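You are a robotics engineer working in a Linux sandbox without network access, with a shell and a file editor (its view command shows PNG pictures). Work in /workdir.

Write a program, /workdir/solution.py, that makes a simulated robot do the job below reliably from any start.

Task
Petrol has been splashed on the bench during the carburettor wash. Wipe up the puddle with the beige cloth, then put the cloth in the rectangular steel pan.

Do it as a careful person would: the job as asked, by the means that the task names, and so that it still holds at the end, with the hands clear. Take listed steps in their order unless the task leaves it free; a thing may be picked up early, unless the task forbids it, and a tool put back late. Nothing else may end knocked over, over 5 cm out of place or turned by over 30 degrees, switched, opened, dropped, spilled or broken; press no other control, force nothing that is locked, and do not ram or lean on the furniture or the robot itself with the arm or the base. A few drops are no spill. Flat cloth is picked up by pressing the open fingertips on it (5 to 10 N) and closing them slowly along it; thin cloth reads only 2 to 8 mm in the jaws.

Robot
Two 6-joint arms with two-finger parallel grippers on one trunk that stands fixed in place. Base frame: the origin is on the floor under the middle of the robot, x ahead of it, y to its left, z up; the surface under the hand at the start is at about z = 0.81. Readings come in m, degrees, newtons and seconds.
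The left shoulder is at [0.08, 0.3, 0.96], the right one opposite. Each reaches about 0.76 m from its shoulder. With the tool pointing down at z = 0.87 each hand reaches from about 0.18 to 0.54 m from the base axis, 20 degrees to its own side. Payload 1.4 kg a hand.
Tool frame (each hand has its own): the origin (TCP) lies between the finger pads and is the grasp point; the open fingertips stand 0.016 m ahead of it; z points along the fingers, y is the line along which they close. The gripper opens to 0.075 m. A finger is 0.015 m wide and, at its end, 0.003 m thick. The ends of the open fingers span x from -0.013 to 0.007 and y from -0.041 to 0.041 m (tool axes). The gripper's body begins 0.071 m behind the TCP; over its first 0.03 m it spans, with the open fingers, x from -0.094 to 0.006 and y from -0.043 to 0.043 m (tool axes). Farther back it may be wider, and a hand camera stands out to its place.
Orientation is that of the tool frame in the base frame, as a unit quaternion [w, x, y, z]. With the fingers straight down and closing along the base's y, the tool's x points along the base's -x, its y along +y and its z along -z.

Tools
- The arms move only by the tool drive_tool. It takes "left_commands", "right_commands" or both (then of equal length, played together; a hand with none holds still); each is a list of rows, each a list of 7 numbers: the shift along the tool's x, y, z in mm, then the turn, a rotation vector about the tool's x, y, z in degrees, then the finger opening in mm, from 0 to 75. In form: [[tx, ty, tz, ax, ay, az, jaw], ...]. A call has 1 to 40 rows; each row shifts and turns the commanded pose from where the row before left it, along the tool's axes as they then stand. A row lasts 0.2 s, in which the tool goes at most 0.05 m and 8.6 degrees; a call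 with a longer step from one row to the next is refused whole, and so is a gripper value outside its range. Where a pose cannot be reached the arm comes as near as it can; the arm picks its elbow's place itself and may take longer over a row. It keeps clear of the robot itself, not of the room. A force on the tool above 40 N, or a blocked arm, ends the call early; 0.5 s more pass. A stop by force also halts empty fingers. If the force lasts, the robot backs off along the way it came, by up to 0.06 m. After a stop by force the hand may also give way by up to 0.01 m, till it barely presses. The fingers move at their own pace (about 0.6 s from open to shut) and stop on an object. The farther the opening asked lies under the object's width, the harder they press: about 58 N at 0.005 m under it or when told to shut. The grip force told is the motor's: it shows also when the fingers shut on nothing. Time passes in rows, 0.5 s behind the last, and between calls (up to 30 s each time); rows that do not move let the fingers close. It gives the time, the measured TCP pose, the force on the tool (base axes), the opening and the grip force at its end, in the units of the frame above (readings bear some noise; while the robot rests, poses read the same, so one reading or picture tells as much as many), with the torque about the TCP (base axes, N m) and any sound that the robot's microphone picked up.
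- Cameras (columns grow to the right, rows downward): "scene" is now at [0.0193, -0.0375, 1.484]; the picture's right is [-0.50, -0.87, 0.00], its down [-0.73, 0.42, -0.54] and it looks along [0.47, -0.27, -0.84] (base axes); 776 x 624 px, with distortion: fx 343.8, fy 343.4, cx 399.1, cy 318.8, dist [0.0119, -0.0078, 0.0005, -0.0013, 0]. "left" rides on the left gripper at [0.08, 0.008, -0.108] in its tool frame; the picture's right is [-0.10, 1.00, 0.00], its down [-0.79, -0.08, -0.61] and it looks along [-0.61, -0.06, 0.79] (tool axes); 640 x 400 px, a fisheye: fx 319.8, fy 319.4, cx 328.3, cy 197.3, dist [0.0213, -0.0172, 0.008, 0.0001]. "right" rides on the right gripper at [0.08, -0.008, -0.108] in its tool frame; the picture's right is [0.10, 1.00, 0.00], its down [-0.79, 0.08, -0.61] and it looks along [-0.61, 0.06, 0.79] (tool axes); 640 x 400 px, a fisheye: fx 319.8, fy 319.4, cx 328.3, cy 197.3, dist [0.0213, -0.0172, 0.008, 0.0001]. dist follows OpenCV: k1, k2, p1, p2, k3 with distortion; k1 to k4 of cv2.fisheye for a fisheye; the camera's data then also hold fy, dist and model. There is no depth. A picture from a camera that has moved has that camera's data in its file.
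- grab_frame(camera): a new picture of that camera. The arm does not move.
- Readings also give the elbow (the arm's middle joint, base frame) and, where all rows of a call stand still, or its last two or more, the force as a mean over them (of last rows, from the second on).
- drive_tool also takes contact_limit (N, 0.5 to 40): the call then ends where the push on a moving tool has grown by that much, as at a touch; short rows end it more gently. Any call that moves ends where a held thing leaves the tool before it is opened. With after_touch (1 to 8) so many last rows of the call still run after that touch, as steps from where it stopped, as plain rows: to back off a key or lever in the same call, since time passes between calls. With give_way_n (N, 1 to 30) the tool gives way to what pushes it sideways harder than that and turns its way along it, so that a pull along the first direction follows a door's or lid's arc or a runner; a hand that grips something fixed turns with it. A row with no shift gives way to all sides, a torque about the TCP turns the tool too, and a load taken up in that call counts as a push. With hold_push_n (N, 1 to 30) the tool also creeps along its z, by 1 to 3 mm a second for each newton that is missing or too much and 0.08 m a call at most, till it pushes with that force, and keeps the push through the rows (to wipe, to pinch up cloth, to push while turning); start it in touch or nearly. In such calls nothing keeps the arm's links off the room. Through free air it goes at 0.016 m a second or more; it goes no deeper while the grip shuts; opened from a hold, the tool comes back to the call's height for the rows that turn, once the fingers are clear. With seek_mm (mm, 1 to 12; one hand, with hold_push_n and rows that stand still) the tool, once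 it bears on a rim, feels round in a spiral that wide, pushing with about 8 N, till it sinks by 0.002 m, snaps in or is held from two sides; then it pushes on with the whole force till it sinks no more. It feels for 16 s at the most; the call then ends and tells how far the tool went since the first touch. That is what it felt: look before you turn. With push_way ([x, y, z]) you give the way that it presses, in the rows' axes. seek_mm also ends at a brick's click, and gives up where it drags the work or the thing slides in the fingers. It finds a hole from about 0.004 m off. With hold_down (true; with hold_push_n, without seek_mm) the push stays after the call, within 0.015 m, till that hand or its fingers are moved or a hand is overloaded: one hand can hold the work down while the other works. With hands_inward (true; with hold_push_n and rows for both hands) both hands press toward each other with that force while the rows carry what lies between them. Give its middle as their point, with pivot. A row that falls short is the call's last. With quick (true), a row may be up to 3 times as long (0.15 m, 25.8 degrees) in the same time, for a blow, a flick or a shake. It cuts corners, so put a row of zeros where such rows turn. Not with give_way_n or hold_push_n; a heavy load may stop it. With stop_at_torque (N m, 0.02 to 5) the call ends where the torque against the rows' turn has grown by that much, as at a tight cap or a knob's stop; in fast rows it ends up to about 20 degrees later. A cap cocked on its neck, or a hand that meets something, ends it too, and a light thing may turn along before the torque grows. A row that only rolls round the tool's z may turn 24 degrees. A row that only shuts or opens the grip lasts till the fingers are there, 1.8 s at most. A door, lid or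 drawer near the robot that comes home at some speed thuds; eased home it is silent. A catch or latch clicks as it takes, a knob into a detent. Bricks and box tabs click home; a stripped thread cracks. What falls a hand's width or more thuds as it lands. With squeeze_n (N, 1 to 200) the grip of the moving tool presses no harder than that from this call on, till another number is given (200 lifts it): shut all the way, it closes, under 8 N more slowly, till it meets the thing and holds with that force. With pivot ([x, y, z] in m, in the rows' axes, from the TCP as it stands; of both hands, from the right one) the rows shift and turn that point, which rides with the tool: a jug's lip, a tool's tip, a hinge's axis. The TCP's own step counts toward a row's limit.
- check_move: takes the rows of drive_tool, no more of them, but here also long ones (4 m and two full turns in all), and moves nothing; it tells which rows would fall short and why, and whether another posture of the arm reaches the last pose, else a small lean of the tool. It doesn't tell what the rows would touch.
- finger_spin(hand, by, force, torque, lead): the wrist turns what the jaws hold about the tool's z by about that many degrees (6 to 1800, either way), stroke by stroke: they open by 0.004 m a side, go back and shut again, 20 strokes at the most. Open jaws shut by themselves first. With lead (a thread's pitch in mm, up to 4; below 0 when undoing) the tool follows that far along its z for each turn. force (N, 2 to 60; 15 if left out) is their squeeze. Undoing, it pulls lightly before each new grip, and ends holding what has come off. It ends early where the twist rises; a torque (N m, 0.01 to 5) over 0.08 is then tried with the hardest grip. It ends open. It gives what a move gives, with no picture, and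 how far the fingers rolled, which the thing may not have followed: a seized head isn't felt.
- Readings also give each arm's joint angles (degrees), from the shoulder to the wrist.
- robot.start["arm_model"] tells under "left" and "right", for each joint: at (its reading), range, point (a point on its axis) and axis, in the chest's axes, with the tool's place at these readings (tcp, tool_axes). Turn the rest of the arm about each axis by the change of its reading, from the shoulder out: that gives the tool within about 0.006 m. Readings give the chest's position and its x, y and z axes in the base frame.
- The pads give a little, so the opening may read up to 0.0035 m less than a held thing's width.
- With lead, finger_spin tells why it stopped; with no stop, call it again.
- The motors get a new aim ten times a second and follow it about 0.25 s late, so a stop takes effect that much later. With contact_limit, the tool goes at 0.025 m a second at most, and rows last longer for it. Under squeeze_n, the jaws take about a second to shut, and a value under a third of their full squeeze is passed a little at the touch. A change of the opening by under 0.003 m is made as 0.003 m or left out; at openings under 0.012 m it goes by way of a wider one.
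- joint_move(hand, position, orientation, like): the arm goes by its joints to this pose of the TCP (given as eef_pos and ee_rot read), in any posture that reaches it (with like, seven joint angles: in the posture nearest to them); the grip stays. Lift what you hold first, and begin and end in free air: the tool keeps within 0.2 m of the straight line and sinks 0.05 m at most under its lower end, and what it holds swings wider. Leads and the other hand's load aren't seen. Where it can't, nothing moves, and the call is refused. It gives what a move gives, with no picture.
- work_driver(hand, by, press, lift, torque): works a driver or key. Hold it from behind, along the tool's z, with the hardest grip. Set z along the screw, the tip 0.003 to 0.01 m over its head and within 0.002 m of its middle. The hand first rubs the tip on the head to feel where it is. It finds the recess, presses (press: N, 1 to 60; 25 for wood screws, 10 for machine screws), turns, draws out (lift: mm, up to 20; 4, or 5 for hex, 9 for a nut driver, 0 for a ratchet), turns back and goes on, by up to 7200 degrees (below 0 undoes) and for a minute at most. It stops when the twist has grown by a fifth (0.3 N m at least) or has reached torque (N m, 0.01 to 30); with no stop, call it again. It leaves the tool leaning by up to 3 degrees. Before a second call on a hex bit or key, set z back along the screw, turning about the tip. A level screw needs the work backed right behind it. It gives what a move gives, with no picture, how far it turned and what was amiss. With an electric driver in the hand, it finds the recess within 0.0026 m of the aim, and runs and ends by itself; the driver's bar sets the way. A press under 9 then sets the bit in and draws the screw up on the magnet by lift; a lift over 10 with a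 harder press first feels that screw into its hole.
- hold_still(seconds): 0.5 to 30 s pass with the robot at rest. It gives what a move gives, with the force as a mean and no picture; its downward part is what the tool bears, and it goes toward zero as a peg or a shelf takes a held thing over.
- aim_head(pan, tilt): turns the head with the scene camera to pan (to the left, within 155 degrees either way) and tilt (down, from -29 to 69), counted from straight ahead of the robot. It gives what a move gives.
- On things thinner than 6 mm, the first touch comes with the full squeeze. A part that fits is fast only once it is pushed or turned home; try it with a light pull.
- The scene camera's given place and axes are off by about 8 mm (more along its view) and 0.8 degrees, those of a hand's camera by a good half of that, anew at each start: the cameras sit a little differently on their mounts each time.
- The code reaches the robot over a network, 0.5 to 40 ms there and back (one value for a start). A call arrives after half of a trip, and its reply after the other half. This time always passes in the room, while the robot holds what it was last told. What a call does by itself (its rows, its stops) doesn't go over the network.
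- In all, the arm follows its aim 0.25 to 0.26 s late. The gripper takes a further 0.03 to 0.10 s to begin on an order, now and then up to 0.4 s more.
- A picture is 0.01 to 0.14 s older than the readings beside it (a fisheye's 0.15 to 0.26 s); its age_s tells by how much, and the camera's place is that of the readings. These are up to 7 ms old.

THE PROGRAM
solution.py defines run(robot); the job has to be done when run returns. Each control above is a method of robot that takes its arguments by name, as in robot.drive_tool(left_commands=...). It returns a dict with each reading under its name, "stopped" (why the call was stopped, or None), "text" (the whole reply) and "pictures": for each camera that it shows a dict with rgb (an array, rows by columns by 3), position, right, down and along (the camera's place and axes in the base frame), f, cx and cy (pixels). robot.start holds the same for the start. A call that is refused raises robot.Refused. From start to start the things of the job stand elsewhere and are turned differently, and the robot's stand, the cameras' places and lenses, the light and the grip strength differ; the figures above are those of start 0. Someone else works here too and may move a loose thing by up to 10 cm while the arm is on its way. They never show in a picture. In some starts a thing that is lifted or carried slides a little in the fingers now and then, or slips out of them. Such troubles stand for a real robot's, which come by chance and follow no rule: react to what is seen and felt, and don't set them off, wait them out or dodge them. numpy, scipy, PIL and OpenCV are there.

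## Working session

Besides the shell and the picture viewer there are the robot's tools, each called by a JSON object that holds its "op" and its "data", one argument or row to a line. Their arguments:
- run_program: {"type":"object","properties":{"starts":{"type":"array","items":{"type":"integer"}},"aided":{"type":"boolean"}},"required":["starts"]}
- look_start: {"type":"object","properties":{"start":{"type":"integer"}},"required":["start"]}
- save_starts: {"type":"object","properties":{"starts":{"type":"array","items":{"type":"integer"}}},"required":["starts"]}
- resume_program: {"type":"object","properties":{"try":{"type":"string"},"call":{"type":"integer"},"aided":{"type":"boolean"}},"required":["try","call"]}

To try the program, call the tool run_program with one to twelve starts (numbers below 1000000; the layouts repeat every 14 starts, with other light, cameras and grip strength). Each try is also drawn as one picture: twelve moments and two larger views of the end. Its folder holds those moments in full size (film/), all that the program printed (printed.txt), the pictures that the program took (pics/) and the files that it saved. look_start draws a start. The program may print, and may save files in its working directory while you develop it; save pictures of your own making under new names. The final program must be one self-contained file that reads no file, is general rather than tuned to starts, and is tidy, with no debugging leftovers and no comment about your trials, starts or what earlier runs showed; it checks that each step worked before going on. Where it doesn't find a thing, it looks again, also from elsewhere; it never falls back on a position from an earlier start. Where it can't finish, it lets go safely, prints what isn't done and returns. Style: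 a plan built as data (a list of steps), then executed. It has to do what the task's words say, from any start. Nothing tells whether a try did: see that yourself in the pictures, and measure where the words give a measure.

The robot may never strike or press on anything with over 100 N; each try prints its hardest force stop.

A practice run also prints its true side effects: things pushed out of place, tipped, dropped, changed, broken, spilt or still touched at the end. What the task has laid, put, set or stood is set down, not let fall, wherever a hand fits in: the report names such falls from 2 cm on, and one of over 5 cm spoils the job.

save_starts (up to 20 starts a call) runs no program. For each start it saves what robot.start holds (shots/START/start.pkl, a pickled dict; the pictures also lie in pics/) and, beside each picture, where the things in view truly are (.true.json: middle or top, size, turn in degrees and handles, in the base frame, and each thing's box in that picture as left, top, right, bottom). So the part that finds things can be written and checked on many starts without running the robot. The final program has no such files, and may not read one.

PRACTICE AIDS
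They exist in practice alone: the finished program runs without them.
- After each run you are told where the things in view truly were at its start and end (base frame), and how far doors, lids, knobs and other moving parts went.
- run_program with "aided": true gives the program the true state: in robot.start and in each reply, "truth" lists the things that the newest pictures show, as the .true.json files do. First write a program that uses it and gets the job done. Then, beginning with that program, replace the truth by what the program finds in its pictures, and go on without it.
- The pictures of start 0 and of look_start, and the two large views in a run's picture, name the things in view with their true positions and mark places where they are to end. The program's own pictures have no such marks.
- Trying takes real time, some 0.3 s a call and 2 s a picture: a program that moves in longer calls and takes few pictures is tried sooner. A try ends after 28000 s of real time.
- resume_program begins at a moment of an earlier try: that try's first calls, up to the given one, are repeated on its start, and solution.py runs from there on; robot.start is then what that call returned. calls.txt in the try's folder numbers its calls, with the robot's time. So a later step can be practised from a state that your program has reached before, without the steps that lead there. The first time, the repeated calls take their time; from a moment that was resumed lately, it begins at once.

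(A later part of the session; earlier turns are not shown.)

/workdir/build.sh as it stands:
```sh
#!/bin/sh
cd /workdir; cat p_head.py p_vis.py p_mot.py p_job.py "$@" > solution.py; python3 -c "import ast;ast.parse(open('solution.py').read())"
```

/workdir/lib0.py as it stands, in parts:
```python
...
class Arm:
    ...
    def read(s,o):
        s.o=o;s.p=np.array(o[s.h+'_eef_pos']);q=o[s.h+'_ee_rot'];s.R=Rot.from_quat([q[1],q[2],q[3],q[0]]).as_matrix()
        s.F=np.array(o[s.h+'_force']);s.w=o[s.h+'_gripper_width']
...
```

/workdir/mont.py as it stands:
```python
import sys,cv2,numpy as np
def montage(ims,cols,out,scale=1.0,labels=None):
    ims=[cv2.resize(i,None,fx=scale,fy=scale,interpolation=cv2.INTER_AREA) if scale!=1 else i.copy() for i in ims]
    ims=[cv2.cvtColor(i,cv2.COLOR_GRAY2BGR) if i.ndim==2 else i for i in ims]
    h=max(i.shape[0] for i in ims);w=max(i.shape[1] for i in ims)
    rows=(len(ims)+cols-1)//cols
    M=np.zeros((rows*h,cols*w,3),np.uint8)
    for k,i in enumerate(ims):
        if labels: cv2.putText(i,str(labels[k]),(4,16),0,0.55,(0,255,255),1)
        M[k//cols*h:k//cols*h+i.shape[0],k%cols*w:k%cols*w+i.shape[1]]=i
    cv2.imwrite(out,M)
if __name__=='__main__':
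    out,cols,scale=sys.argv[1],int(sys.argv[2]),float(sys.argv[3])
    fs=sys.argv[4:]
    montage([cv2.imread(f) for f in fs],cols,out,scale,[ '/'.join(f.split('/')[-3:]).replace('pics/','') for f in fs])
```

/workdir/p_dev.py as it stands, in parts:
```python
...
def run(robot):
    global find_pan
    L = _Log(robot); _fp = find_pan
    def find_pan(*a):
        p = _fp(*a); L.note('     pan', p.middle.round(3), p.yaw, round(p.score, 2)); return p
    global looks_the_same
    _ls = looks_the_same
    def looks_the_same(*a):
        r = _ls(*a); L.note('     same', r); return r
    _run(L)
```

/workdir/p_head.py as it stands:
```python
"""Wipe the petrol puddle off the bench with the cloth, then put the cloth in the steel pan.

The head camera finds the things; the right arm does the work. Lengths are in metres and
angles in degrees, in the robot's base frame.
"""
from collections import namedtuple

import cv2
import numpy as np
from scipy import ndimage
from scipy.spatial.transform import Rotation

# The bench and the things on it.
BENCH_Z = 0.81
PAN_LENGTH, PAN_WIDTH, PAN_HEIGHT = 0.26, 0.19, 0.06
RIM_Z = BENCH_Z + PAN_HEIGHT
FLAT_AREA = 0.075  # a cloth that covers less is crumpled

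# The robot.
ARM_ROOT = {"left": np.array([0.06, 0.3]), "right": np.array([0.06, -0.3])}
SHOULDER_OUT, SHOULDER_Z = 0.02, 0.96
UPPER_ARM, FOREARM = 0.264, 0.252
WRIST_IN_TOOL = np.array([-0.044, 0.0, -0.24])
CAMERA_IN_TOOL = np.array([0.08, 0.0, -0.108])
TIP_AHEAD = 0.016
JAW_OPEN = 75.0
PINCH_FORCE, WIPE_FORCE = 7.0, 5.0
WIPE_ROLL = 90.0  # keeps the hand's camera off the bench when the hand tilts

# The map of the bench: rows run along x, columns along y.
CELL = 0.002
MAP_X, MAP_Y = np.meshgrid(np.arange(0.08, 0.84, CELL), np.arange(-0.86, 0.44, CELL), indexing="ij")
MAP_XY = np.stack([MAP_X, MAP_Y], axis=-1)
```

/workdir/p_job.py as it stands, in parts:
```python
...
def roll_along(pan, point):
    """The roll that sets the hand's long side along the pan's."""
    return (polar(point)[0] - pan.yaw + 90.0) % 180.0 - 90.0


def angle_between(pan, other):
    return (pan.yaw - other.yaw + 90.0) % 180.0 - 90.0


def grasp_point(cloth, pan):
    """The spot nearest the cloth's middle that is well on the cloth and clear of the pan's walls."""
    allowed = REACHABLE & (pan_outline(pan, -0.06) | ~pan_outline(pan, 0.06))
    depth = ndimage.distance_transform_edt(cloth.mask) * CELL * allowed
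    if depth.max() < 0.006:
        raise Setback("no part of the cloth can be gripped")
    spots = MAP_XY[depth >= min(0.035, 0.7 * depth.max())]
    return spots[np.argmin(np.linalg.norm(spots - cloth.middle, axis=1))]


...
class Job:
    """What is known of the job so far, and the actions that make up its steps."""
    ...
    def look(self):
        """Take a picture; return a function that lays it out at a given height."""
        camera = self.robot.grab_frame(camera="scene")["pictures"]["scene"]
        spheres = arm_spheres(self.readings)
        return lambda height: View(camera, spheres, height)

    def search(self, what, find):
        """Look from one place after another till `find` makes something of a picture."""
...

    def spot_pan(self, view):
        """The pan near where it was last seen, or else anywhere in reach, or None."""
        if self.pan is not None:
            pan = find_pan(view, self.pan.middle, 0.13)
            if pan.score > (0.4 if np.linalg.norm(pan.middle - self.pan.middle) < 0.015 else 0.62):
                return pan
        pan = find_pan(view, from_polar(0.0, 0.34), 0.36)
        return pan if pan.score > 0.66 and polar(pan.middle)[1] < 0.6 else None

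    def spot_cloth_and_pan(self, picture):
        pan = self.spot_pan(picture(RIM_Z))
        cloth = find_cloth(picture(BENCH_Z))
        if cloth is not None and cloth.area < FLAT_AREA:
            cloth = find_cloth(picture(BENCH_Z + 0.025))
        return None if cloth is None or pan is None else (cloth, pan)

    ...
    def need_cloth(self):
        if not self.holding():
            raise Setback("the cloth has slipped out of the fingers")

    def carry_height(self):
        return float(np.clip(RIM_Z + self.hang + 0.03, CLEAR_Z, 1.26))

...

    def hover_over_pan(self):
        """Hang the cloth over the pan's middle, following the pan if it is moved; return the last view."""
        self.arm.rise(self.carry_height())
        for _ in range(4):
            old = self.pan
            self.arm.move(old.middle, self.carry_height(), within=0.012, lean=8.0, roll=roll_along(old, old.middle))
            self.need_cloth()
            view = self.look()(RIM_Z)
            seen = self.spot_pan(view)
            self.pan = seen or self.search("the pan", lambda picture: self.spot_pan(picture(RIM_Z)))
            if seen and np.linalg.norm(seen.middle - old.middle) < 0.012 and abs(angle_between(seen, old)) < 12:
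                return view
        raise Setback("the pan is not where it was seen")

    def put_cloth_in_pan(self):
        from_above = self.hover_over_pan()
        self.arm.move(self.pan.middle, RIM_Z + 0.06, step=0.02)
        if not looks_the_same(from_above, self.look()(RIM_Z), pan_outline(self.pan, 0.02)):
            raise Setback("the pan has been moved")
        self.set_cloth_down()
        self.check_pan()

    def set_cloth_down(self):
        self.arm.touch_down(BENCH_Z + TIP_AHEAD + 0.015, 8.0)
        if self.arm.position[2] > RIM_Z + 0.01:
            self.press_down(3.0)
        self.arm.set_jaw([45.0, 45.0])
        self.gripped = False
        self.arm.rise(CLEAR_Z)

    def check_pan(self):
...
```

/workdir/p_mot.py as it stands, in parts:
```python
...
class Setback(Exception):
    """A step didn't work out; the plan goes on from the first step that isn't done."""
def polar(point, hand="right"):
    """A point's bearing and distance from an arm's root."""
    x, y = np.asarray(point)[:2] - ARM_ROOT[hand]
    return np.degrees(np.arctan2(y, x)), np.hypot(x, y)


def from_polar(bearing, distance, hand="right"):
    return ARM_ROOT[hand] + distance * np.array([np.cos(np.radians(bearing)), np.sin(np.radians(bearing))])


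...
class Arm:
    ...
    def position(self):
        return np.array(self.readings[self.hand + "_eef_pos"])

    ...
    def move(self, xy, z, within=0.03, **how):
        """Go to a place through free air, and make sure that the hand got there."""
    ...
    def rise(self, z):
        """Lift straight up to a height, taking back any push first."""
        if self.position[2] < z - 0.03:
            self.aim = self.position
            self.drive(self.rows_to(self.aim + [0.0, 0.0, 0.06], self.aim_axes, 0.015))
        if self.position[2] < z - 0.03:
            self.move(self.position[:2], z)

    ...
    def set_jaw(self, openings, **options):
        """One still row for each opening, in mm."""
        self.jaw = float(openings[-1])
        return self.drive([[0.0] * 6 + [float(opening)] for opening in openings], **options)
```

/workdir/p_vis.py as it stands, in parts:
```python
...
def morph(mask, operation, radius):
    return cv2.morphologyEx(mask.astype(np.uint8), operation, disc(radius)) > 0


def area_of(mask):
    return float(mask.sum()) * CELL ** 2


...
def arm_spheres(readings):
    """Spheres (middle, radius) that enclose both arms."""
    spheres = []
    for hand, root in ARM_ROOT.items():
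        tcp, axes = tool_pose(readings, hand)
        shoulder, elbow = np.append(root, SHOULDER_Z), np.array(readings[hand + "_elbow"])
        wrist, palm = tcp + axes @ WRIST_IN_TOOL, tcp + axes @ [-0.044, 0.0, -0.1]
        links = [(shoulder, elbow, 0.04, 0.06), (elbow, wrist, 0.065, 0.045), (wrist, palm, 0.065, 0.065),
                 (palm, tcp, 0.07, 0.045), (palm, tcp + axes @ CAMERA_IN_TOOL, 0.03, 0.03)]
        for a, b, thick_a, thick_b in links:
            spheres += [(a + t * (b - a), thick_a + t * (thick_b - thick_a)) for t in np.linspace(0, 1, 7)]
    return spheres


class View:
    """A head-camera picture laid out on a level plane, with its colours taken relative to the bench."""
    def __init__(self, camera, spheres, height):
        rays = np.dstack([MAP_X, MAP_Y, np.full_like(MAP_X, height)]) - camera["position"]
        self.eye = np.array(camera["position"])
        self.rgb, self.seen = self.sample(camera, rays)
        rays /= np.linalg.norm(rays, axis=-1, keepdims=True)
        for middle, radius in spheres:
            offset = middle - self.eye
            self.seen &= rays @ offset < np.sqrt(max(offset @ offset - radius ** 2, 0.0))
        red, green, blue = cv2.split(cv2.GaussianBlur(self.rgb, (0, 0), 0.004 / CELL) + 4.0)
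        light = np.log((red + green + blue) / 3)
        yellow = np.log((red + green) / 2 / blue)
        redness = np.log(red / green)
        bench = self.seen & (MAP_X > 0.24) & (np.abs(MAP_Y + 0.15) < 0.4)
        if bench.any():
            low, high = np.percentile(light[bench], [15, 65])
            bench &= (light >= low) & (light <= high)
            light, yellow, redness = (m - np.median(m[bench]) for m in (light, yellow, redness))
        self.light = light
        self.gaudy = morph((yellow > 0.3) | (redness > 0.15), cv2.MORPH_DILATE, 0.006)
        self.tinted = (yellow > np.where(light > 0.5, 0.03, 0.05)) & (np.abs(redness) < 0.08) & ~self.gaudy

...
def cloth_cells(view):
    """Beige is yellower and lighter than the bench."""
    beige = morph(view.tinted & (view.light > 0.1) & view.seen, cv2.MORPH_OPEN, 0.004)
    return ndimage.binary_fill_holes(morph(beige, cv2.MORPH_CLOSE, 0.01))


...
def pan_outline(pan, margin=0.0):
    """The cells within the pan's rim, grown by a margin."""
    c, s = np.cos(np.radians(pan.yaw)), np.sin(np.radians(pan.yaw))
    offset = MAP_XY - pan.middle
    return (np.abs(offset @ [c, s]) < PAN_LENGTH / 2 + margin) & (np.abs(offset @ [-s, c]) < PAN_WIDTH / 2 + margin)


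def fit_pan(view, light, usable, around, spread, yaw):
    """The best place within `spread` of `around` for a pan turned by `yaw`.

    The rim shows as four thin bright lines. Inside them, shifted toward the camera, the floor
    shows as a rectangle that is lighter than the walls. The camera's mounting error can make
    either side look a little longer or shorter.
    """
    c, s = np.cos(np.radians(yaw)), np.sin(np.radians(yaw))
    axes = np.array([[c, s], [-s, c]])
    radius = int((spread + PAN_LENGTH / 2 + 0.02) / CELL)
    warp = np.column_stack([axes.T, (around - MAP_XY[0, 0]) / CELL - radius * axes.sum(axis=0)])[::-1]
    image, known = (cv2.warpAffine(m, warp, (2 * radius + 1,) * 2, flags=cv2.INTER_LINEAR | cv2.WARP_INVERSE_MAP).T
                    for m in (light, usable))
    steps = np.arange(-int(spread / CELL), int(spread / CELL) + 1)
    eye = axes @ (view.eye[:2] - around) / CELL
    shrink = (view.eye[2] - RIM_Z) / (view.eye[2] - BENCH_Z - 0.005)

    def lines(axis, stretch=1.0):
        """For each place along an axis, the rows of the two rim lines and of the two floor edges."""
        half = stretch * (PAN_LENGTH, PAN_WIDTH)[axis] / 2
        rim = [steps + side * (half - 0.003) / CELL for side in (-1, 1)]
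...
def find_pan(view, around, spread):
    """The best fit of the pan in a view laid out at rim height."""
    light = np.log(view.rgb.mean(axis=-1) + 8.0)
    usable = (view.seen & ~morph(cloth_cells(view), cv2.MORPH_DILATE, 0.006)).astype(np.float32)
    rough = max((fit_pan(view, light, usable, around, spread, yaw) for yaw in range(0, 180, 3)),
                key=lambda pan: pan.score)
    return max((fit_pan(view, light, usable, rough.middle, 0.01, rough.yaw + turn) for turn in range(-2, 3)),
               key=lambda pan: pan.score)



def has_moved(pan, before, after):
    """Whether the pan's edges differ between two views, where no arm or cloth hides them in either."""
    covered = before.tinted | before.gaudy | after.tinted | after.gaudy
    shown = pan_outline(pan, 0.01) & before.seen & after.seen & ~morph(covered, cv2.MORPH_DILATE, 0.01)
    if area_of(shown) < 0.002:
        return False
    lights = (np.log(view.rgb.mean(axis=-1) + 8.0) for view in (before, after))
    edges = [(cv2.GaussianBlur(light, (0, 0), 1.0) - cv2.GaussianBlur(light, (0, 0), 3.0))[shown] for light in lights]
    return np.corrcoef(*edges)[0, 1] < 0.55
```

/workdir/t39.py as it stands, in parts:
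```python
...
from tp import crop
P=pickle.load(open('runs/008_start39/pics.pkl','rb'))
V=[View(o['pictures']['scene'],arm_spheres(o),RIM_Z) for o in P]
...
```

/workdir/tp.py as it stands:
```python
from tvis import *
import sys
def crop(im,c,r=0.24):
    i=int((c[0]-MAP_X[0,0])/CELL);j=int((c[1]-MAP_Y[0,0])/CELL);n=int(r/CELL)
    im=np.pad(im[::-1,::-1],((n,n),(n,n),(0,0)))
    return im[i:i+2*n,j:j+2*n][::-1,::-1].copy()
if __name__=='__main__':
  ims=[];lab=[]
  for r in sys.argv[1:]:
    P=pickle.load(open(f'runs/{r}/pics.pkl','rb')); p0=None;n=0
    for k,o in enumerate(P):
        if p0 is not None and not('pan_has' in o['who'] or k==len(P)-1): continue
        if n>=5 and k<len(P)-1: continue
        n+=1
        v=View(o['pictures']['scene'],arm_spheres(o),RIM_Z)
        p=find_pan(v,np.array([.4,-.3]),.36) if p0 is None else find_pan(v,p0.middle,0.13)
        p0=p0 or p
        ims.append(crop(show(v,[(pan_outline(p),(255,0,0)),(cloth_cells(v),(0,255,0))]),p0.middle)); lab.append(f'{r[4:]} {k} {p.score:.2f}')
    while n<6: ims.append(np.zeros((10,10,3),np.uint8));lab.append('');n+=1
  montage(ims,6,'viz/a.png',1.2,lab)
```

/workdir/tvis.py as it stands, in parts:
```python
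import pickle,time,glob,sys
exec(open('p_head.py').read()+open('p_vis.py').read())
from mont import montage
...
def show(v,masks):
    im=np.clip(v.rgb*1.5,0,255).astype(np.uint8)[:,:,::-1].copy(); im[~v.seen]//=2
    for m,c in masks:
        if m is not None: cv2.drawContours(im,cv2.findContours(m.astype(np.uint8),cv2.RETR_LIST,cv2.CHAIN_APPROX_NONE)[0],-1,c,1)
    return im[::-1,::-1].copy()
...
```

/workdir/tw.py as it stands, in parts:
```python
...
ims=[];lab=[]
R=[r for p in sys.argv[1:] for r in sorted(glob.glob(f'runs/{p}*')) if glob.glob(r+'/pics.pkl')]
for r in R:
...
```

View /workdir/viz/a.png

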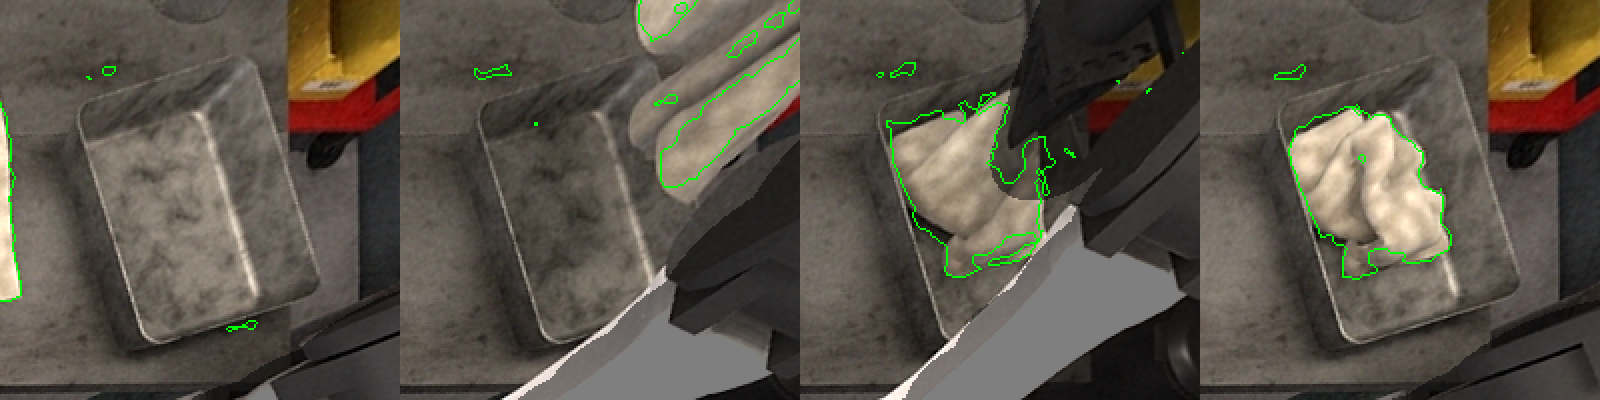

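```bash
cd /workdir && python3 - <<'EOF'
v=open('p_vis.py').read()
a=v.index("def has_moved")
v=v[:a]+'''def has_moved(pan, view):
    """Whether the pan's edges, where no arm or cloth hides them, differ from when it was found."""
    hidden = np.any([v.tinted | v.gaudy | ~v.seen for v in (pan.view, view)], axis=0)
    shown = pan_outline(pan, 0.01) & ~morph(hidden, cv2.MORPH_DILATE, 0.012)
    if area_of(shown) < 0.002:
        return False
    edges = [cv2.GaussianBlur(v.shade, (0, 0), 1.0) - cv2.GaussianBlur(v.shade, (0, 0), 3.0) for v in (pan.view, view)]
    return np.corrcoef([np.tanh(edge[shown] / 0.03) for edge in edges])[0, 1] < 0.55
'''
v=v.replace("""        red, green, blue = cv2.split(""","""        self.shade = np.log(self.rgb.mean(axis=-1) + 8.0)
        red, green, blue = cv2.split(""")
v=v.replace("""    light = np.log(view.rgb.mean(axis=-1) + 8.0)
    usable =""","""    usable =""")
v=v.replace("fit_pan(view, light, usable,","fit_pan(view, usable,")
v=v.replace("for m in (light, usable))","for m in (view.shade, usable))")
v=v.replace("(shoulder, elbow, 0.04, 0.06)","(shoulder, elbow, 0.045, 0.065)")
open('p_vis.py','w').write(v)

j=open('p_job.py').read()
a=j.index("    def spot_pan"); b=j.index("    def spot_cloth_and_pan")
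j=j[:a]+'''    def spot_pan(self, view):
        """The pan where it stood if nothing has changed there, else near that place or anywhere in reach."""
        if self.pan is not None:
            stayed = not has_moved(self.pan, view)
            if stayed and self.pan.score > 0.8:
                return self.pan
            pan = find_pan(view, self.pan.middle, 0.13)
            if stayed and pan.score < self.pan.score + 0.03:
                return self.pan
            if pan.score > 0.62:
                return pan
        pan = find_pan(view, from_polar(0.0, 0.34), 0.36)
        return pan if pan.score > 0.74 and polar(pan.middle)[1] < 0.65 else None

'''+j[b:]
a=j.index("    def hover_over_pan"); b=j.index("    def set_cloth_down")
j=j[:a]+'''    def hover_over_pan(self):
        """Hang the cloth over the pan's middle, following the pan if it has been moved."""
        self.arm.rise(self.carry_height())
        for _ in range(4):
            old = self.pan
            self.arm.move(old.middle, self.carry_height(), within=0.012, lean=8.0, roll=roll_along(old, old.middle))
            self.need_cloth()
            self.pan = (self.spot_pan(self.look()(RIM_Z))
                        or self.search("the pan", lambda picture: self.spot_pan(picture(RIM_Z))))
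            if self.pan is old and np.linalg.norm(self.arm.position[:2] - old.middle) < 0.04:
                return
        raise Setback("the pan is not where it was seen")

    def put_cloth_in_pan(self):
        self.hover_over_pan()
        self.arm.move(self.pan.middle, RIM_Z + 0.06, step=0.02)
        if has_moved(self.pan, self.look()(RIM_Z)):
            raise Setback("the pan has been moved")
        self.set_cloth_down()
        self.check_pan()

'''+j[b:]
a=j.index("def angle_between"); b=j.index("def grasp_point")
j=j[:a]+j[b:]
open('p_job.py','w').write(j)
d=open('p_dev.py').read()
d=d.replace("looks_the_same","has_moved").replace("'     same'","'     moved'")
open('p_dev.py','w').write(d)
EOF
cat > tlike.py <<'EOF'
from tvis import *
import sys
exec(open('p_vis.py').read().replace("return np.corrcoef([np.tanh(edge[shown] / 0.03) for edge in edges])[0, 1] < 0.55","return '%.2f(%.0f)'%(np.corrcoef([np.tanh(edge[shown] / 0.03) for edge in edges])[0, 1],1e4*area_of(shown))"))
R=[r for p in sys.argv[1:] for r in sorted(glob.glob(f'runs/{p}*')) if glob.glob(r+'/pics.pkl')]
for r in R:
    P=pickle.load(open(r+'/pics.pkl','rb')); P=P if len(P)<10 else P[:8]
    V=[View(o['pictures']['scene'],arm_spheres(o),RIM_Z) for o in P]
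    p=find_pan(V[0],np.array([.35,-.5]),.1)
    print(r[5:],'%.2f'%p.score,' '.join(str(has_moved(p,v)) for v in V[1:]))
EOF
python3 tlike.py 007 008
```

```text
007_start0 0.99 0.94(535) 0.94(159) 0.92(342) 0.87(359) 0.90(138) 0.90(187) 0.88(343)
007_start2 0.99 0.94(553) 0.93(197) 0.93(498) 0.87(465) 0.93(141) 0.93(305) 0.88(449)
007_start3 0.98 0.99(535) 0.98(232) 0.98(143) 0.95(360) 0.95(130) 0.96(218)
007_start4 0.83 0.89(482) 0.87(201) 0.89(279) 0.84(307) 0.87(95) 0.88(236) 0.84(303)
008_start32 0.85 0.99(504) 0.98(237) 0.98(377) 0.85(354) 0.97(88) 0.97(226)
008_start33 0.89 0.98(509) 0.96(100) 0.96(446) 0.92(411) 0.90(94) 0.96(250)
008_start34 0.92 0.99(506) 0.99(289) 0.98(316) 0.94(353) 0.97(77) 0.98(190)
008_start35 0.92 0.90(476) 0.89(79) 0.89(387) 0.85(394) 0.83(105) 0.87(147)
008_start36 0.99 0.97(556) 0.97(336) 0.97(458) 0.93(433) 0.95(147) 0.96(277)
008_start38 0.96 0.98(533) 0.98(180) 0.97(460) 0.89(352) 0.95(119) 0.97(280)
008_start39 1.00 0.93(557) 0.91(153) 0.91(486) 0.80(432) 0.82(69) 0.90(304)
008_start41 0.92 0.98(534) 0.98(221) 0.97(414) 0.93(373) 0.85(375) 0.97(233) 0.88(355)
```

```bash
cd /workdir && cat > p_exp.py <<'EOF'


# ---- development: rehearse recoveries
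_EXP = {119: 'drop_lookout', 95: 'rim', 16: 'partial', 74: 'panshift', 147: 'drop_hover', 84: 'drop_wipe', 0: 'rim_end', 125: 'drop_way'}
def _which(job):
    if not hasattr(job, 'exp'):
        job.exp = min(_EXP.items(), key=lambda kv: abs((kv[0] - job.pan.yaw + 90) % 180 - 90))[1]; print('EXP', job.exp)
    return job.exp
def _drop(job):
    job.arm.set_jaw([40, 40, 40, 40, 0, 0, 0]); print('dropped, width', job.arm.opening); job.exp = None
_need = Job.need_cloth
def _need_cloth(job):
    import inspect
    who = inspect.stack()[1].function; e = _which(job); job.k = getattr(job, 'k', 0) + 1
    if (e, job.k) in (('drop_lookout', 1), ('drop_wipe', 2)) or (e == 'drop_hover' and who == 'hover_over_pan'): _drop(job)
    if e == 'drop_way' and who == 'hover_over_pan':
        job.arm.move(job.pan.middle + [0.02, 0.11], job.carry_height()); _drop(job)
    _need(job)
Job.need_cloth = _need_cloth
_down = Job.set_cloth_down
def _set_down(job):
    if job.exp in ('rim', 'rim_end'):
        c, s = np.cos(np.radians(job.pan.yaw)), np.sin(np.radians(job.pan.yaw))
        off = np.array([0.06, 0.0]) if job.exp == 'rim' else np.array([0.0, 0.065])
        job.arm.move(job.pan.middle, job.carry_height()); job.arm.move(job.pan.middle + off * 1.4, job.carry_height())
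        job.arm.move(job.pan.middle + off * 1.4, RIM_Z + 0.1, step=0.02); job.arm.move(job.pan.middle + off * 0.6, RIM_Z + 0.06, step=0.02); job.exp = None
    _down(job)
Job.set_cloth_down = _set_down
_wp = wiping_path; _first = [True]; _J = []
_init = Job.__init__
def _i(job, robot): _init(job, robot); _J.append(job)
Job.__init__ = _i
def wiping_path(wet):
    p = _wp(wet)
    if _which(_J[0]) == 'partial':
        _J[0].exp = None; return [p[0] - [0.04, 0.03], p[0] + [-0.03, 0.06]]
    return p
_hover = Job.hover_over_pan
def _h(job):
    if job.exp == 'panshift':
        job.exp = None; v = job.pan.view
        for a in ('shade', 'seen', 'tinted', 'gaudy'): setattr(v, a, np.roll(getattr(v, a), (20, 35), (0, 1)))
        job.pan = job.pan._replace(middle=job.pan.middle + [0.04, 0.07])
    _hover(job)
Job.hover_over_pan = _h
EOF
./build.sh p_dev.py p_exp.py
```

```text
(no output)
```

{"op": "run_program", "data": {
  "starts": [0,10,11,13,2,8,5,1]
}}

```text
start 0: the program ran to its end; ended at 108 s after 51 calls; force stops 0; side effects: none; picture: runs/009_start0/film.png
truly, at the start (base frame, m): microfibre cloth middle [0.441, -0.171, 0.813], its own corners [[0.254, -0.026, 0.816], [0.296, -0.347, 0.813], [0.617, -0.31, 0.817], [0.575, 0.01, 0.813]], 100% lying open; steel drain pan middle [0.379, -0.521, 0.84], turned -61.0 degrees; vice screw bar middle [0.367, 0.385, 0.856], turned to 0.0 degrees (shut 0.0, open 200.0); vice jaw middle [0.442, 0.385, 0.88], slid to 0.0 (shut 0.0, open 0.08); water jug middle [0.699, -0.52, 0.915], turned 110.0 degrees
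truly, at the end (base frame, m): microfibre cloth middle [0.397, -0.529, 0.838], its own corners [[0.372, -0.612, 0.819], [0.425, -0.53, 0.816], [0.347, -0.552, 0.816], [0.318, -0.576, 0.817]], 22% lying open; steel drain pan middle [0.379, -0.521, 0.84], turned -61.0 degrees; vice screw bar middle [0.367, 0.385, 0.856], turned to 0.0 degrees (shut 0.0, open 200.0); vice jaw middle [0.442, 0.385, 0.88], slid to 0.0 (shut 0.0, open 0.08)
truly, parts that move: vice screw bar turns from 0 (shut) to 200 (open) degrees: 0 at the start, 0 to 0 on the way, 0 at the end; vice jaw slides from 0 (shut) to 80 (open) mm: 0 at the start, 0 to 0 on the way, 0 at the end; choke lever turns from 0 (shut) to 60 (open) degrees: 0 at the start, 0 to 0 on the way, 0 at the end
EXP drop_lookout
dropped, width 0.0
wipe up the puddle: the cloth has slipped out of the fingers
Done: the puddle is wiped up and the cloth lies in the pan.

start 10: the program ran to its end; ended at 219 s after 131 calls; force stops 0; side effects: none; picture: runs/009_start10/film.png
truly, at the start (base frame, m): microfibre cloth middle [0.441, -0.171, 0.813], its own corners [[0.254, -0.026, 0.816], [0.296, -0.347, 0.813], [0.617, -0.31, 0.817], [0.575, 0.01, 0.813]], 100% lying open; steel drain pan middle [0.32, -0.489, 0.84], turned 95.0 degrees; vice screw bar middle [0.367, 0.385, 0.856], turned to 0.0 degrees (shut 0.0, open 200.0); vice jaw middle [0.442, 0.385, 0.88], slid to 0.0 (shut 0.0, open 0.08); water jug middle [0.541, -0.52, 0.915], turned 110.0 degrees; yellow fuse tub middle [0.711, -0.3, 0.835], turned -90.0 degrees
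truly, at the end (base frame, m): microfibre cloth middle [0.402, -0.453, 0.854], its own corners [[0.415, -0.399, 0.839], [0.403, -0.419, 0.816], [0.46, -0.495, 0.819], [0.487, -0.501, 0.819]], 19% lying open; steel drain pan middle [0.337, -0.484, 0.84], turned 94.0 degrees; vice screw bar middle [0.367, 0.385, 0.856], turned to 0.0 degrees (shut 0.0, open 200.0); vice jaw middle [0.442, 0.385, 0.88], slid to 0.0 (shut 0.0, open 0.08); water jug middle [0.541, -0.52, 0.915], turned 110.0 degrees; yellow fuse tub middle [0.711, -0.3, 0.835], turned -90.0 degrees
truly, parts that move: vice screw bar turns from 0 (shut) to 200 (open) degrees: 0 at the start, 0 to 0 on the way, 0 at the end; vice jaw slides from 0 (shut) to 80 (open) mm: 0 at the start, 0 to 0 on the way, 0 at the end; choke lever turns from 0 (shut) to 60 (open) degrees: 0 at the start, 0 to 0 on the way, 0 at the end
EXP rim
put the cloth in the pan: 17 square cm of the cloth lie outside the pan
pick up the cloth: the hand came down on something above the bench
pick up the cloth: the hand came down on something above the bench
pick up the cloth: the hand came down on something above the bench
pick up the cloth: the hand came down on something above the bench
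pick up the cloth: the hand came down on something above the bench
pick up the cloth: the hand came down on something above the bench
pick up the cloth: the hand came down on something above the bench
pick up the cloth: the hand came down on something above the bench
pick up the cloth: the hand came down on something above the bench
Not done: pick up the cloth; put the cloth in the pan

start 11: the program ran to its end; ended at 98 s after 49 calls; force stops 0; side effects: none; picture: runs/009_start11/film.png
truly, at the start (base frame, m): microfibre cloth middle [0.441, -0.171, 0.813], its own corners [[0.254, -0.026, 0.816], [0.296, -0.347, 0.813], [0.617, -0.31, 0.817], [0.575, 0.01, 0.813]], 100% lying open; steel drain pan middle [0.371, -0.503, 0.84], turned 16.0 degrees; vice screw bar middle [0.367, 0.385, 0.856], turned to 0.0 degrees (shut 0.0, open 200.0); vice jaw middle [0.442, 0.385, 0.88], slid to 0.0 (shut 0.0, open 0.08); water jug middle [0.649, -0.52, 0.915], turned 110.0 degrees; yellow fuse tub middle [0.819, -0.3, 0.835], turned -90.0 degrees
truly, at the end (base frame, m): microfibre cloth middle [0.391, -0.475, 0.84], its own corners [[0.381, -0.467, 0.817], [0.358, -0.525, 0.816], [0.469, -0.478, 0.82], [0.445, -0.437, 0.821]], 19% lying open; steel drain pan middle [0.371, -0.503, 0.84], turned 16.0 degrees; vice screw bar middle [0.367, 0.385, 0.856], turned to 0.0 degrees (shut 0.0, open 200.0); vice jaw middle [0.442, 0.385, 0.88], slid to 0.0 (shut 0.0, open 0.08)
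truly, parts that move: vice screw bar turns from 0 (shut) to 200 (open) degrees: 0 at the start, 0 to 0 on the way, 0 at the end; vice jaw slides from 0 (shut) to 80 (open) mm: 0 at the start, 0 to 0 on the way, 0 at the end; choke lever turns from 0 (shut) to 60 (open) degrees: 0 at the start, 0 to 0 on the way, 0 at the end
EXP partial
wipe up the puddle: 105 square cm are still wet
Done: the puddle is wiped up and the cloth lies in the pan.

start 13: the program ran to its end; ended at 80 s after 43 calls; force stops 0; side effects: none; picture: runs/009_start13/film.png
truly, at the start (base frame, m): microfibre cloth middle [0.441, -0.171, 0.813], its own corners [[0.254, -0.026, 0.816], [0.296, -0.347, 0.813], [0.617, -0.31, 0.817], [0.575, 0.01, 0.813]], 100% lying open; steel drain pan middle [0.327, -0.505, 0.84], turned 74.0 degrees; vice screw bar middle [0.367, 0.385, 0.856], turned to 0.0 degrees (shut 0.0, open 200.0); vice jaw middle [0.442, 0.385, 0.88], slid to 0.0 (shut 0.0, open 0.08); water jug middle [0.6, -0.576, 0.915], turned 110.0 degrees; yellow fuse tub middle [0.77, -0.357, 0.835], turned -90.0 degrees
truly, at the end (base frame, m): microfibre cloth middle [0.332, -0.469, 0.839], its own corners [[0.322, -0.485, 0.817], [0.294, -0.45, 0.818], [0.314, -0.537, 0.826], [0.321, -0.542, 0.819]], 20% lying open; steel drain pan middle [0.327, -0.505, 0.84], turned 74.0 degrees; vice screw bar middle [0.367, 0.385, 0.856], turned to 0.0 degrees (shut 0.0, open 200.0); vice jaw middle [0.442, 0.385, 0.88], slid to 0.0 (shut 0.0, open 0.08)
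truly, parts that move: vice screw bar turns from 0 (shut) to 200 (open) degrees: 0 at the start, 0 to 0 on the way, 0 at the end; vice jaw slides from 0 (shut) to 80 (open) mm: 0 at the start, 0 to 0 on the way, 0 at the end; choke lever turns from 0 (shut) to 60 (open) degrees: 0 at the start, 0 to 0 on the way, 0 at the end
EXP panshift
Done: the puddle is wiped up and the cloth lies in the pan.

start 2: the program ran to its end; ended at 105 s after 52 calls; force stops 0; side effects: none; picture: runs/009_start2/film.png
truly, at the start (base frame, m): microfibre cloth middle [0.441, -0.121, 0.813], its own corners [[0.254, 0.024, 0.816], [0.296, -0.297, 0.813], [0.617, -0.26, 0.817], [0.575, 0.06, 0.813]], 100% lying open; steel drain pan middle [0.383, -0.46, 0.84], turned 145.0 degrees; vice screw bar middle [0.367, 0.435, 0.856], turned to 0.0 degrees (shut 0.0, open 200.0); vice jaw middle [0.442, 0.435, 0.88], slid to 0.0 (shut 0.0, open 0.08); water jug middle [0.758, -0.47, 0.915], turned 110.0 degrees
truly, at the end (base frame, m): microfibre cloth middle [0.376, -0.462, 0.837], its own corners [[0.347, -0.495, 0.823], [0.34, -0.508, 0.824], [0.431, -0.476, 0.819], [0.48, -0.483, 0.818]], 21% lying open; steel drain pan middle [0.383, -0.46, 0.84], turned 146.0 degrees; vice screw bar middle [0.367, 0.435, 0.856], turned to 0.0 degrees (shut 0.0, open 200.0); vice jaw middle [0.442, 0.435, 0.88], slid to 0.0 (shut 0.0, open 0.08)
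truly, parts that move: vice screw bar turns from 0 (shut) to 200 (open) degrees: 0 at the start, 0 to 0 on the way, 0 at the end; vice jaw slides from 0 (shut) to 80 (open) mm: 0 at the start, 0 to 0 on the way, 0 at the end; choke lever turns from 0 (shut) to 60 (open) degrees: 0 at the start, 0 to 0 on the way, 0 at the end
EXP drop_hover
dropped, width 0.0
put the cloth in the pan: the cloth has slipped out of the fingers
Done: the puddle is wiped up and the cloth lies in the pan.

start 8: the program ran to its end; ended at 81 s after 40 calls; force stops 0; side effects: none; picture: runs/009_start8/film.png
truly, at the start (base frame, m): microfibre cloth middle [0.441, -0.121, 0.813], its own corners [[0.254, 0.024, 0.816], [0.296, -0.297, 0.813], [0.617, -0.26, 0.817], [0.575, 0.06, 0.813]], 100% lying open; steel drain pan middle [0.344, -0.482, 0.84], turned 84.0 degrees; vice screw bar middle [0.367, 0.435, 0.856], turned to 0.0 degrees (shut 0.0, open 200.0); vice jaw middle [0.442, 0.435, 0.88], slid to 0.0 (shut 0.0, open 0.08); water jug middle [0.551, -0.47, 0.915], turned 110.0 degrees; yellow fuse tub middle [0.721, -0.25, 0.835], turned -90.0 degrees
truly, at the end (base frame, m): microfibre cloth middle [0.337, -0.484, 0.839], its own corners [[0.323, -0.465, 0.816], [0.282, -0.386, 0.817], [0.314, -0.561, 0.817], [0.312, -0.586, 0.817]], 20% lying open; steel drain pan middle [0.344, -0.482, 0.84], turned 84.0 degrees; vice screw bar middle [0.367, 0.435, 0.856], turned to 0.0 degrees (shut 0.0, open 200.0); vice jaw middle [0.442, 0.435, 0.88], slid to 0.0 (shut 0.0, open 0.08); water jug middle [0.551, -0.47, 0.915], turned 110.0 degrees
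truly, parts that move: vice screw bar turns from 0 (shut) to 200 (open) degrees: 0 at the start, 0 to 0 on the way, 0 at the end; vice jaw slides from 0 (shut) to 80 (open) mm: 0 at the start, 0 to 0 on the way, 0 at the end; choke lever turns from 0 (shut) to 60 (open) degrees: 0 at the start, 0 to 0 on the way, 0 at the end
EXP drop_wipe
dropped, width 0.0043
Done: the puddle is wiped up and the cloth lies in the pan.

start 5: the program ran to its end; ended at 128 s after 66 calls; force stops 0; side effects: none; picture: runs/009_start5/film.png
truly, at the start (base frame, m): microfibre cloth middle [0.441, -0.171, 0.813], its own corners [[0.254, -0.026, 0.816], [0.296, -0.347, 0.813], [0.617, -0.31, 0.817], [0.575, 0.01, 0.813]], 100% lying open; steel drain pan middle [0.313, -0.48, 0.84], turned 0.0 degrees; vice screw bar middle [0.367, 0.385, 0.856], turned to 0.0 degrees (shut 0.0, open 200.0); vice jaw middle [0.442, 0.385, 0.88], slid to 0.0 (shut 0.0, open 0.08); water jug middle [0.553, -0.52, 0.915], turned 110.0 degrees; yellow fuse tub middle [0.723, -0.3, 0.835], turned -90.0 degrees
truly, at the end (base frame, m): microfibre cloth middle [0.285, -0.469, 0.837], its own corners [[0.271, -0.444, 0.816], [0.276, -0.506, 0.821], [0.296, -0.45, 0.827], [0.352, -0.417, 0.827]], 25% lying open; steel drain pan middle [0.313, -0.473, 0.84], turned 1.0 degrees; vice screw bar middle [0.367, 0.385, 0.856], turned to 0.0 degrees (shut 0.0, open 200.0); vice jaw middle [0.442, 0.385, 0.88], slid to 0.0 (shut 0.0, open 0.08); water jug middle [0.553, -0.52, 0.915], turned 110.0 degrees
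truly, parts that move: vice screw bar turns from 0 (shut) to 200 (open) degrees: 0 at the start, 0 to 0 on the way, 0 at the end; vice jaw slides from 0 (shut) to 80 (open) mm: 0 at the start, 0 to 0 on the way, 0 at the end; choke lever turns from 0 (shut) to 60 (open) degrees: 0 at the start, 0 to 0 on the way, 0 at the end
EXP rim_end
put the cloth in the pan: 39 square cm of the cloth lie outside the pan
Done: the puddle is wiped up and the cloth lies in the pan.

start 1: the program ran to its end; ended at 106 s after 54 calls; force stops 0; side effects: none; picture: runs/009_start1/film.png
truly, at the start (base frame, m): microfibre cloth middle [0.441, -0.171, 0.813], its own corners [[0.254, -0.026, 0.816], [0.296, -0.347, 0.813], [0.617, -0.31, 0.817], [0.575, 0.01, 0.813]], 100% lying open; steel drain pan middle [0.368, -0.529, 0.84], turned 127.0 degrees; vice screw bar middle [0.367, 0.385, 0.856], turned to 0.0 degrees (shut 0.0, open 200.0); vice jaw middle [0.442, 0.385, 0.88], slid to 0.0 (shut 0.0, open 0.08); water jug middle [0.685, -0.52, 0.915], turned 110.0 degrees
truly, at the end (base frame, m): microfibre cloth middle [0.351, -0.515, 0.841], its own corners [[0.306, -0.439, 0.818], [0.314, -0.538, 0.817], [0.34, -0.585, 0.825], [0.353, -0.594, 0.826]], 20% lying open; steel drain pan middle [0.368, -0.529, 0.84], turned 127.0 degrees; vice screw bar middle [0.367, 0.385, 0.856], turned to 0.0 degrees (shut 0.0, open 200.0); vice jaw middle [0.442, 0.385, 0.88], slid to 0.0 (shut 0.0, open 0.08)
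truly, parts that move: vice screw bar turns from 0 (shut) to 200 (open) degrees: 0 at the start, 0 to 0 on the way, 0 at the end; vice jaw slides from 0 (shut) to 80 (open) mm: 0 at the start, 0 to 0 on the way, 0 at the end; choke lever turns from 0 (shut) to 60 (open) degrees: 0 at the start, 0 to 0 on the way, 0 at the end
EXP drop_way
dropped, width 0.0
put the cloth in the pan: the cloth has slipped out of the fingers
Done: the puddle is wiped up and the cloth lies in the pan.
```

```bash
cd /workdir; sed -n 38,85p runs/009_start10/log.txt | cut -c1-250; cat > tpk.py <<'EOF'
from tvis import *
from tp import crop
import sys
r=sys.argv[1]; P=pickle.load(open(f'runs/{r}/pics.pkl','rb')); ims=[];lab=[]
c=np.array([float(x) for x in sys.argv[2:4]])
for k in map(int,sys.argv[4:]):
    v=View(P[k]['pictures']['scene'],arm_spheres(P[k]),BENCH_Z+0.025)
    ims.append(crop(show(v,[(cloth_cells(v),(0,255,0))]),c,.25)); lab.append(f"{k} {P[k]['who']}")
montage(ims,4,'viz/a.png',1.6,lab)
EOF
python3 tpk.py 009_start10 0.38 -0.5 5 6 7 8 9 10 13 14
```

```text
34 dp=[-2, 0, -9] da=[0, 2, 2] t=73.0 follow<move<_set_down r n=8  p=[0.3278, -0.4701, 1.1429] F=[3.1, 0.2, -1.6] w=0.0043 q=[-41.2, -0.2, 0.0, 69.9, 82.0, 84.3, 46.7]  (25s)
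35 dp=[-5, -5, 1] da=[-1, 1, 2] t=74.2 follow<move<_set_down r n=3  p=[0.4082, -0.4757, 1.1526] F=[-8.2, 3.6, -9.5] w=0.0043 q=[-33.8, 15.0, 0.0, 51.0, 82.3, 84.7, 48.0]  (13s)
36 dp=[10, 0, 8] da=[-3, 1, 1] t=76.8 follow<move<_set_down r n=10  p=[0.4237, -0.4702, 0.9776] F=[2.1, -3.2, 1.7] w=0.0044 q=[-31.3, 26.0, 0.0, 73.2, 70.9, 86.4, 48.6]  (29s)
37 dp=[13, 9, 4] da=[-3, 1, 0] t=78.1 follow<move<_set_down r n=4  p=[0.3788, -0.4618, 0.934] F=[7.7, -3.8, 2.1] w=0.0044 q=[-33.8, 17.1, 0.0, 95.5, 58.4, 86.4, 48.4]  (19s)
38 dp=[5, 12, 27] da=[-2, 2, 0] t=82.1 touch_down<set_cloth_down<_set_down r n=16 {'contact_limit': 8.0} p=[0.3704, -0.458, 0.8685] F=[-0.7, -0.8, 2.4] w=0.0044 q=[-34.0, 19.9, 0.0, 107.1, 44.9, 86.6, 47.9] stopped in row 16 (right hand): the force o
39 dp=[-3, 0, 0] da=[-1, 2, 0] t=83.2 set_jaw<set_cloth_down<_set_down r n=2  p=[0.3675, -0.4581, 0.8681] F=[-0.3, -0.1, 2.1] w=0.0443 q=[-34.1, 19.9, 0.0, 107.1, 45.5, 87.0, 48.0]  (25s)
40 dp=[2, -3, -6] da=[-1, 2, 0] t=84.4 rise<set_cloth_down<_set_down r n=3  p=[0.3695, -0.4607, 0.9225] F=[1.5, 0.0, -1.7] w=0.0445 q=[-34.3, 16.7, 0.0, 98.5, 57.0, 87.0, 48.0]  (19s)
41 dp=[-2, -9, -6] da=[-1, 2, 1] t=86.1 follow<move<rise r n=6  p=[0.3671, -0.4694, 1.0739] F=[2.5, -0.6, -0.1] w=0.0445 q=[-36.3, 12.5, 0.0, 69.8, 81.6, 85.0, 45.0]  (10s)
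42 dp=[1, -9, -14] da=[-3, 2, 1] t=88.5 follow<move<search r n=9  p=[0.1697, -0.5779, 1.0656] F=[1.8, -6.1, 4.3] w=0.0445 q=[-70.1, 4.4, 0.0, 79.4, 80.8, 86.7, -1.3]  (2s)
43 picture 6 search<check_pan
     moved True
     pan [ 0.347 -0.467] 94.0 0.8
44 dp=[1, -9, -15] da=[-3, 2, 1] t=89.7 follow<move<search r n=1  p=[0.1694, -0.5779, 1.0653] F=[2.0, -3.0, 1.5] w=0.0445 q=[-70.2, 4.4, 0.0, 79.5, 80.8, 86.6, -1.3]  (1s)
45 picture 7 search<pick_up_cloth
     moved False
46 dp=[-4, -10, 1] da=[-2, 2, 0] t=92.7 follow<move<pick_up_cloth r n=11  p=[0.3743, -0.4339, 1.0814] F=[-3.7, 0.9, -3.1] w=0.075 q=[-31.7, 8.9, 0.0, 72.9, 81.7, 84.8, 55.1]  (2s)
47 dp=[4, -6, 4] da=[-3, 2, 0] t=94.4 follow<move<pick_up_cloth r n=6  p=[0.3816, -0.4295, 0.9239] F=[-0.4, 0.6, 1.6] w=0.075 q=[-30.0, 13.8, 0.0, 102.4, 54.5, 85.9, 56.3]  (3s)
48 picture 8 pick_up_cloth<run
49 dp=[7, -3, 86] da=[-4, 2, 0] t=97.0 touch_down<press_down<pick_up_cloth r n=20 {'contact_limit': 5.0} p=[0.3855, -0.4274, 0.8965] F=[0.1, 0.0, 1.1] w=0.075 q=[-29.6, 15.1, 0.0, 107.4, 47.3, 85.4, 56.7] stopped in row 9 (right hand): the force on t
50 dp=[1, 0, -4] da=[-4, 1, 0] t=98.3 set_jaw<press_down<pick_up_cloth r n=4 {'hold_push_n': 7.0} p=[0.3869, -0.4278, 0.8922] F=[-1.0, 0.3, 5.5] w=0.0749 q=[-29.6, 15.2, 0.0, 108.4, 45.6, 85.2, 56.7]  (22s)
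51 dp=[2, 0, -6] da=[-5, 1, 0] t=99.7 set_jaw<press_down<pick_up_cloth r n=4 {'hold_push_n': 7.0} p=[0.3877, -0.4276, 0.8906] F=[-1.5, 0.8, 6.4] w=0.0749 q=[-29.6, 15.3, 0.0, 108.7, 44.9, 85.1, 56.7]  (19s)
52 dp=[-4, 1, -18] da=[-3, 2, 0] t=100.8 rise<search<pick_up_cloth r n=3  p=[0.3842, -0.4271, 0.9325] F=[0.0, 0.6, -1.5] w=0.075 q=[-29.7, 13.7, 0.0, 100.8, 56.3, 85.2, 56.7]  (17s)
53 dp=[-8, -6, -1] da=[-3, 1, 0] t=102.3 follow<move<rise r n=5  p=[0.3764, -0.4327, 1.0795] F=[6.4, -2.8, 4.3] w=0.075 q=[-31.5, 8.4, 0.0, 74.1, 80.4, 84.5, 55.6]  (6s)
54 dp=[-6, -10, -13] da=[-4, 1, 1] t=105.1 follow<move<search r n=11  p=[0.1625, -0.5792, 1.0674] F=[2.2, -4.6, 4.2] w=0.075 q=[-72.1, 3.5, 0.0, 80.2, 80.2, 85.1, -3.1]  (3s)
55 picture 9 search<pick_up_cloth
     moved False
56 dp=[-14, -7, 3] da=[-3, 1, 0] t=108.0 follow<move<pick_up_cloth r n=11  p=[0.3644, -0.4274, 1.0829] F=[-3.1, 1.2, -3.4] w=0.075 q=[-32.0, 5.1, 0.0, 77.2, 80.1, 84.0, 55.1]  (3s)
57 dp=[0, -5, 9] da=[-4, 2, 0] t=109.8 follow<move<pick_up_cloth r n=6  p=[0.3779, -0.4254, 0.9292] F=[-0.7, -0.2, 2.5] w=0.075 q=[-30.1, 11.5, 0.0, 104.3, 53.8, 85.1, 56.2]  (2s)
58 picture 10 pick_up_cloth<run
59 dp=[2, -2, 83] da=[-4, 2, 0] t=112.5 touch_down<press_down<pick_up_cloth r n=20 {'contact_limit': 5.0} p=[0.3805, -0.4223, 0.8926] F=[-0.6, 0.3, 0.4] w=0.075 q=[-29.4, 13.7, 0.0, 110.3, 45.4, 85.1, 56.7] stopped in row 10 (right hand): the force o
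60 dp=[1, 0, -3] da=[-5, 1, 0] t=113.9 set_jaw<press_down<pick_up_cloth r n=4 {'hold_push_n': 7.0} p=[0.3813, -0.4226, 0.8892] F=[-2.3, 0.4, 4.3] w=0.0749 q=[-29.4, 13.7, 0.0, 111.1, 44.1, 85.2, 56.7]  (20s)
61 dp=[-5, 3, -16] da=[-3, 2, 0] t=115.0 rise<search<pick_up_cloth r n=3  p=[0.3765, -0.4197, 0.9334] F=[-0.2, 0.0, -2.6] w=0.075 q=[-29.3, 11.6, 0.0, 103.0, 56.2, 85.3, 56.9]  (16s)
62 dp=[-12, -5, -15] da=[-3, 1, 0] t=116.5 follow<move<rise r n=5  p=[0.3642, -0.4249, 1.0654] F=[2.1, 0.0, 0.4] w=0.075 q=[-31.5, 4.2, 0.0, 82.2, 76.7, 84.4, 55.4]  (10s)
63 dp=[3, 0, -12] da=[-4, 1, 1] t=119.3 follow<move<search r n=11  p=[0.1715, -0.5693, 1.0678] F=[2.7, -5.4, 4.6] w=0.075 q=[-69.9, 2.1, 0.0, 81.5, 80.2, 85.5, -1.0]  (3s)
64 picture 11 search<pick_up_cloth
     moved False
65 dp=[-3, -1, 6] da=[-3, 1, 0] t=122.2 follow<move<pick_up_cloth r n=11  p=[0.3749, -0.4252, 1.0861] F=[-5.5, 1.8, -4.7] w=0.075 q=[-30.5, 7.1, 0.0, 74.2, 80.9, 84.5, 56.3]  (3s)
66 dp=[7, 4, 11] da=[-4, 1, 0] t=124.0 follow<move<pick_up_cloth r n=6  p=[0.3855, -0.4195, 0.9311] F=[0.1, -1.1, 2.7] w=0.075 q=[-28.4, 12.2, 0.0, 102.9, 54.4, 85.7, 57.9]  (2s)
67 dp=[2, 2, -2] da=[-4, 2, 0] t=124.7 follow<move<pick_up_cloth r n=1  p=[0.3796, -0.4215, 0.9182] F=[0.7, 1.2, 1.2] w=0.075 q=[-29.1, 12.2, 0.0, 105.9, 51.8, 85.6, 57.2]  (1s)
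68 picture 12 pick_up_cloth<run
69 dp=[5, 2, 82] da=[-4, 1, 0] t=127.2 touch_down<press_down<pick_up_cloth r n=20 {'contact_limit': 5.0} p=[0.3832, -0.4221, 0.8918] F=[-1.8, 0.1, 0.3] w=0.075 q=[-29.0, 14.0, 0.0, 110.1, 45.1, 85.4, 57.2] stopped in row 8 (right hand): the force on 
70 dp=[1, 0, -3] da=[-4, 1, 0] t=128.5 set_jaw<press_down<pick_up_cloth r n=4 {'hold_push_n': 7.0} p=[0.3839, -0.4223, 0.8888] F=[-0.9, 1.3, 5.0] w=0.0749 q=[-29.1, 14.3, 0.0, 110.3, 44.4, 85.4, 57.1]  (18s)
71 dp=[-6, 0, -15] da=[-3, 2, 0] t=129.6 rise<search<pick_up_cloth r n=3  p=[0.3781, -0.4226, 0.9336] F=[1.6, 0.3, -3.5] w=0.075 q=[-29.5, 12.2, 0.0, 102.3, 56.4, 85.4, 56.7]  (13s)
72 dp=[-13, -7, -16] da=[-2, 2, 1] t=131.2 follow<move<rise r n=5  p=[0.3652, -0.4294, 1.0636] F=[3.7, -2.4, 1.3] w=0.075 q=[-32.2, 5.0, 0.0, 81.7, 76.6, 84.0, 54.6]  (9s)
73 dp=[3, 2, -11] da=[-4, 1, 1] t=133.9 follow<move<search r n=11  p=[0.1714, -0.567, 1.069] F=[2.9, -5.0, 5.0] w=0.075 q=[-69.7, 1.8, 0.0, 81.6, 80.5, 85.8, -0.7]  (2s)
74 picture 13 search<pick_up_cloth
     moved False
75 dp=[-2, 3, 6] da=[-3, 1, 0] t=136.9 follow<move<pick_up_cloth r n=11  p=[0.3757, -0.4151, 1.0865] F=[-4.0, 1.0, -3.8] w=0.075 q=[-29.0, 6.5, 0.0, 74.8, 81.1, 84.7, 57.7]  (2s)
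```

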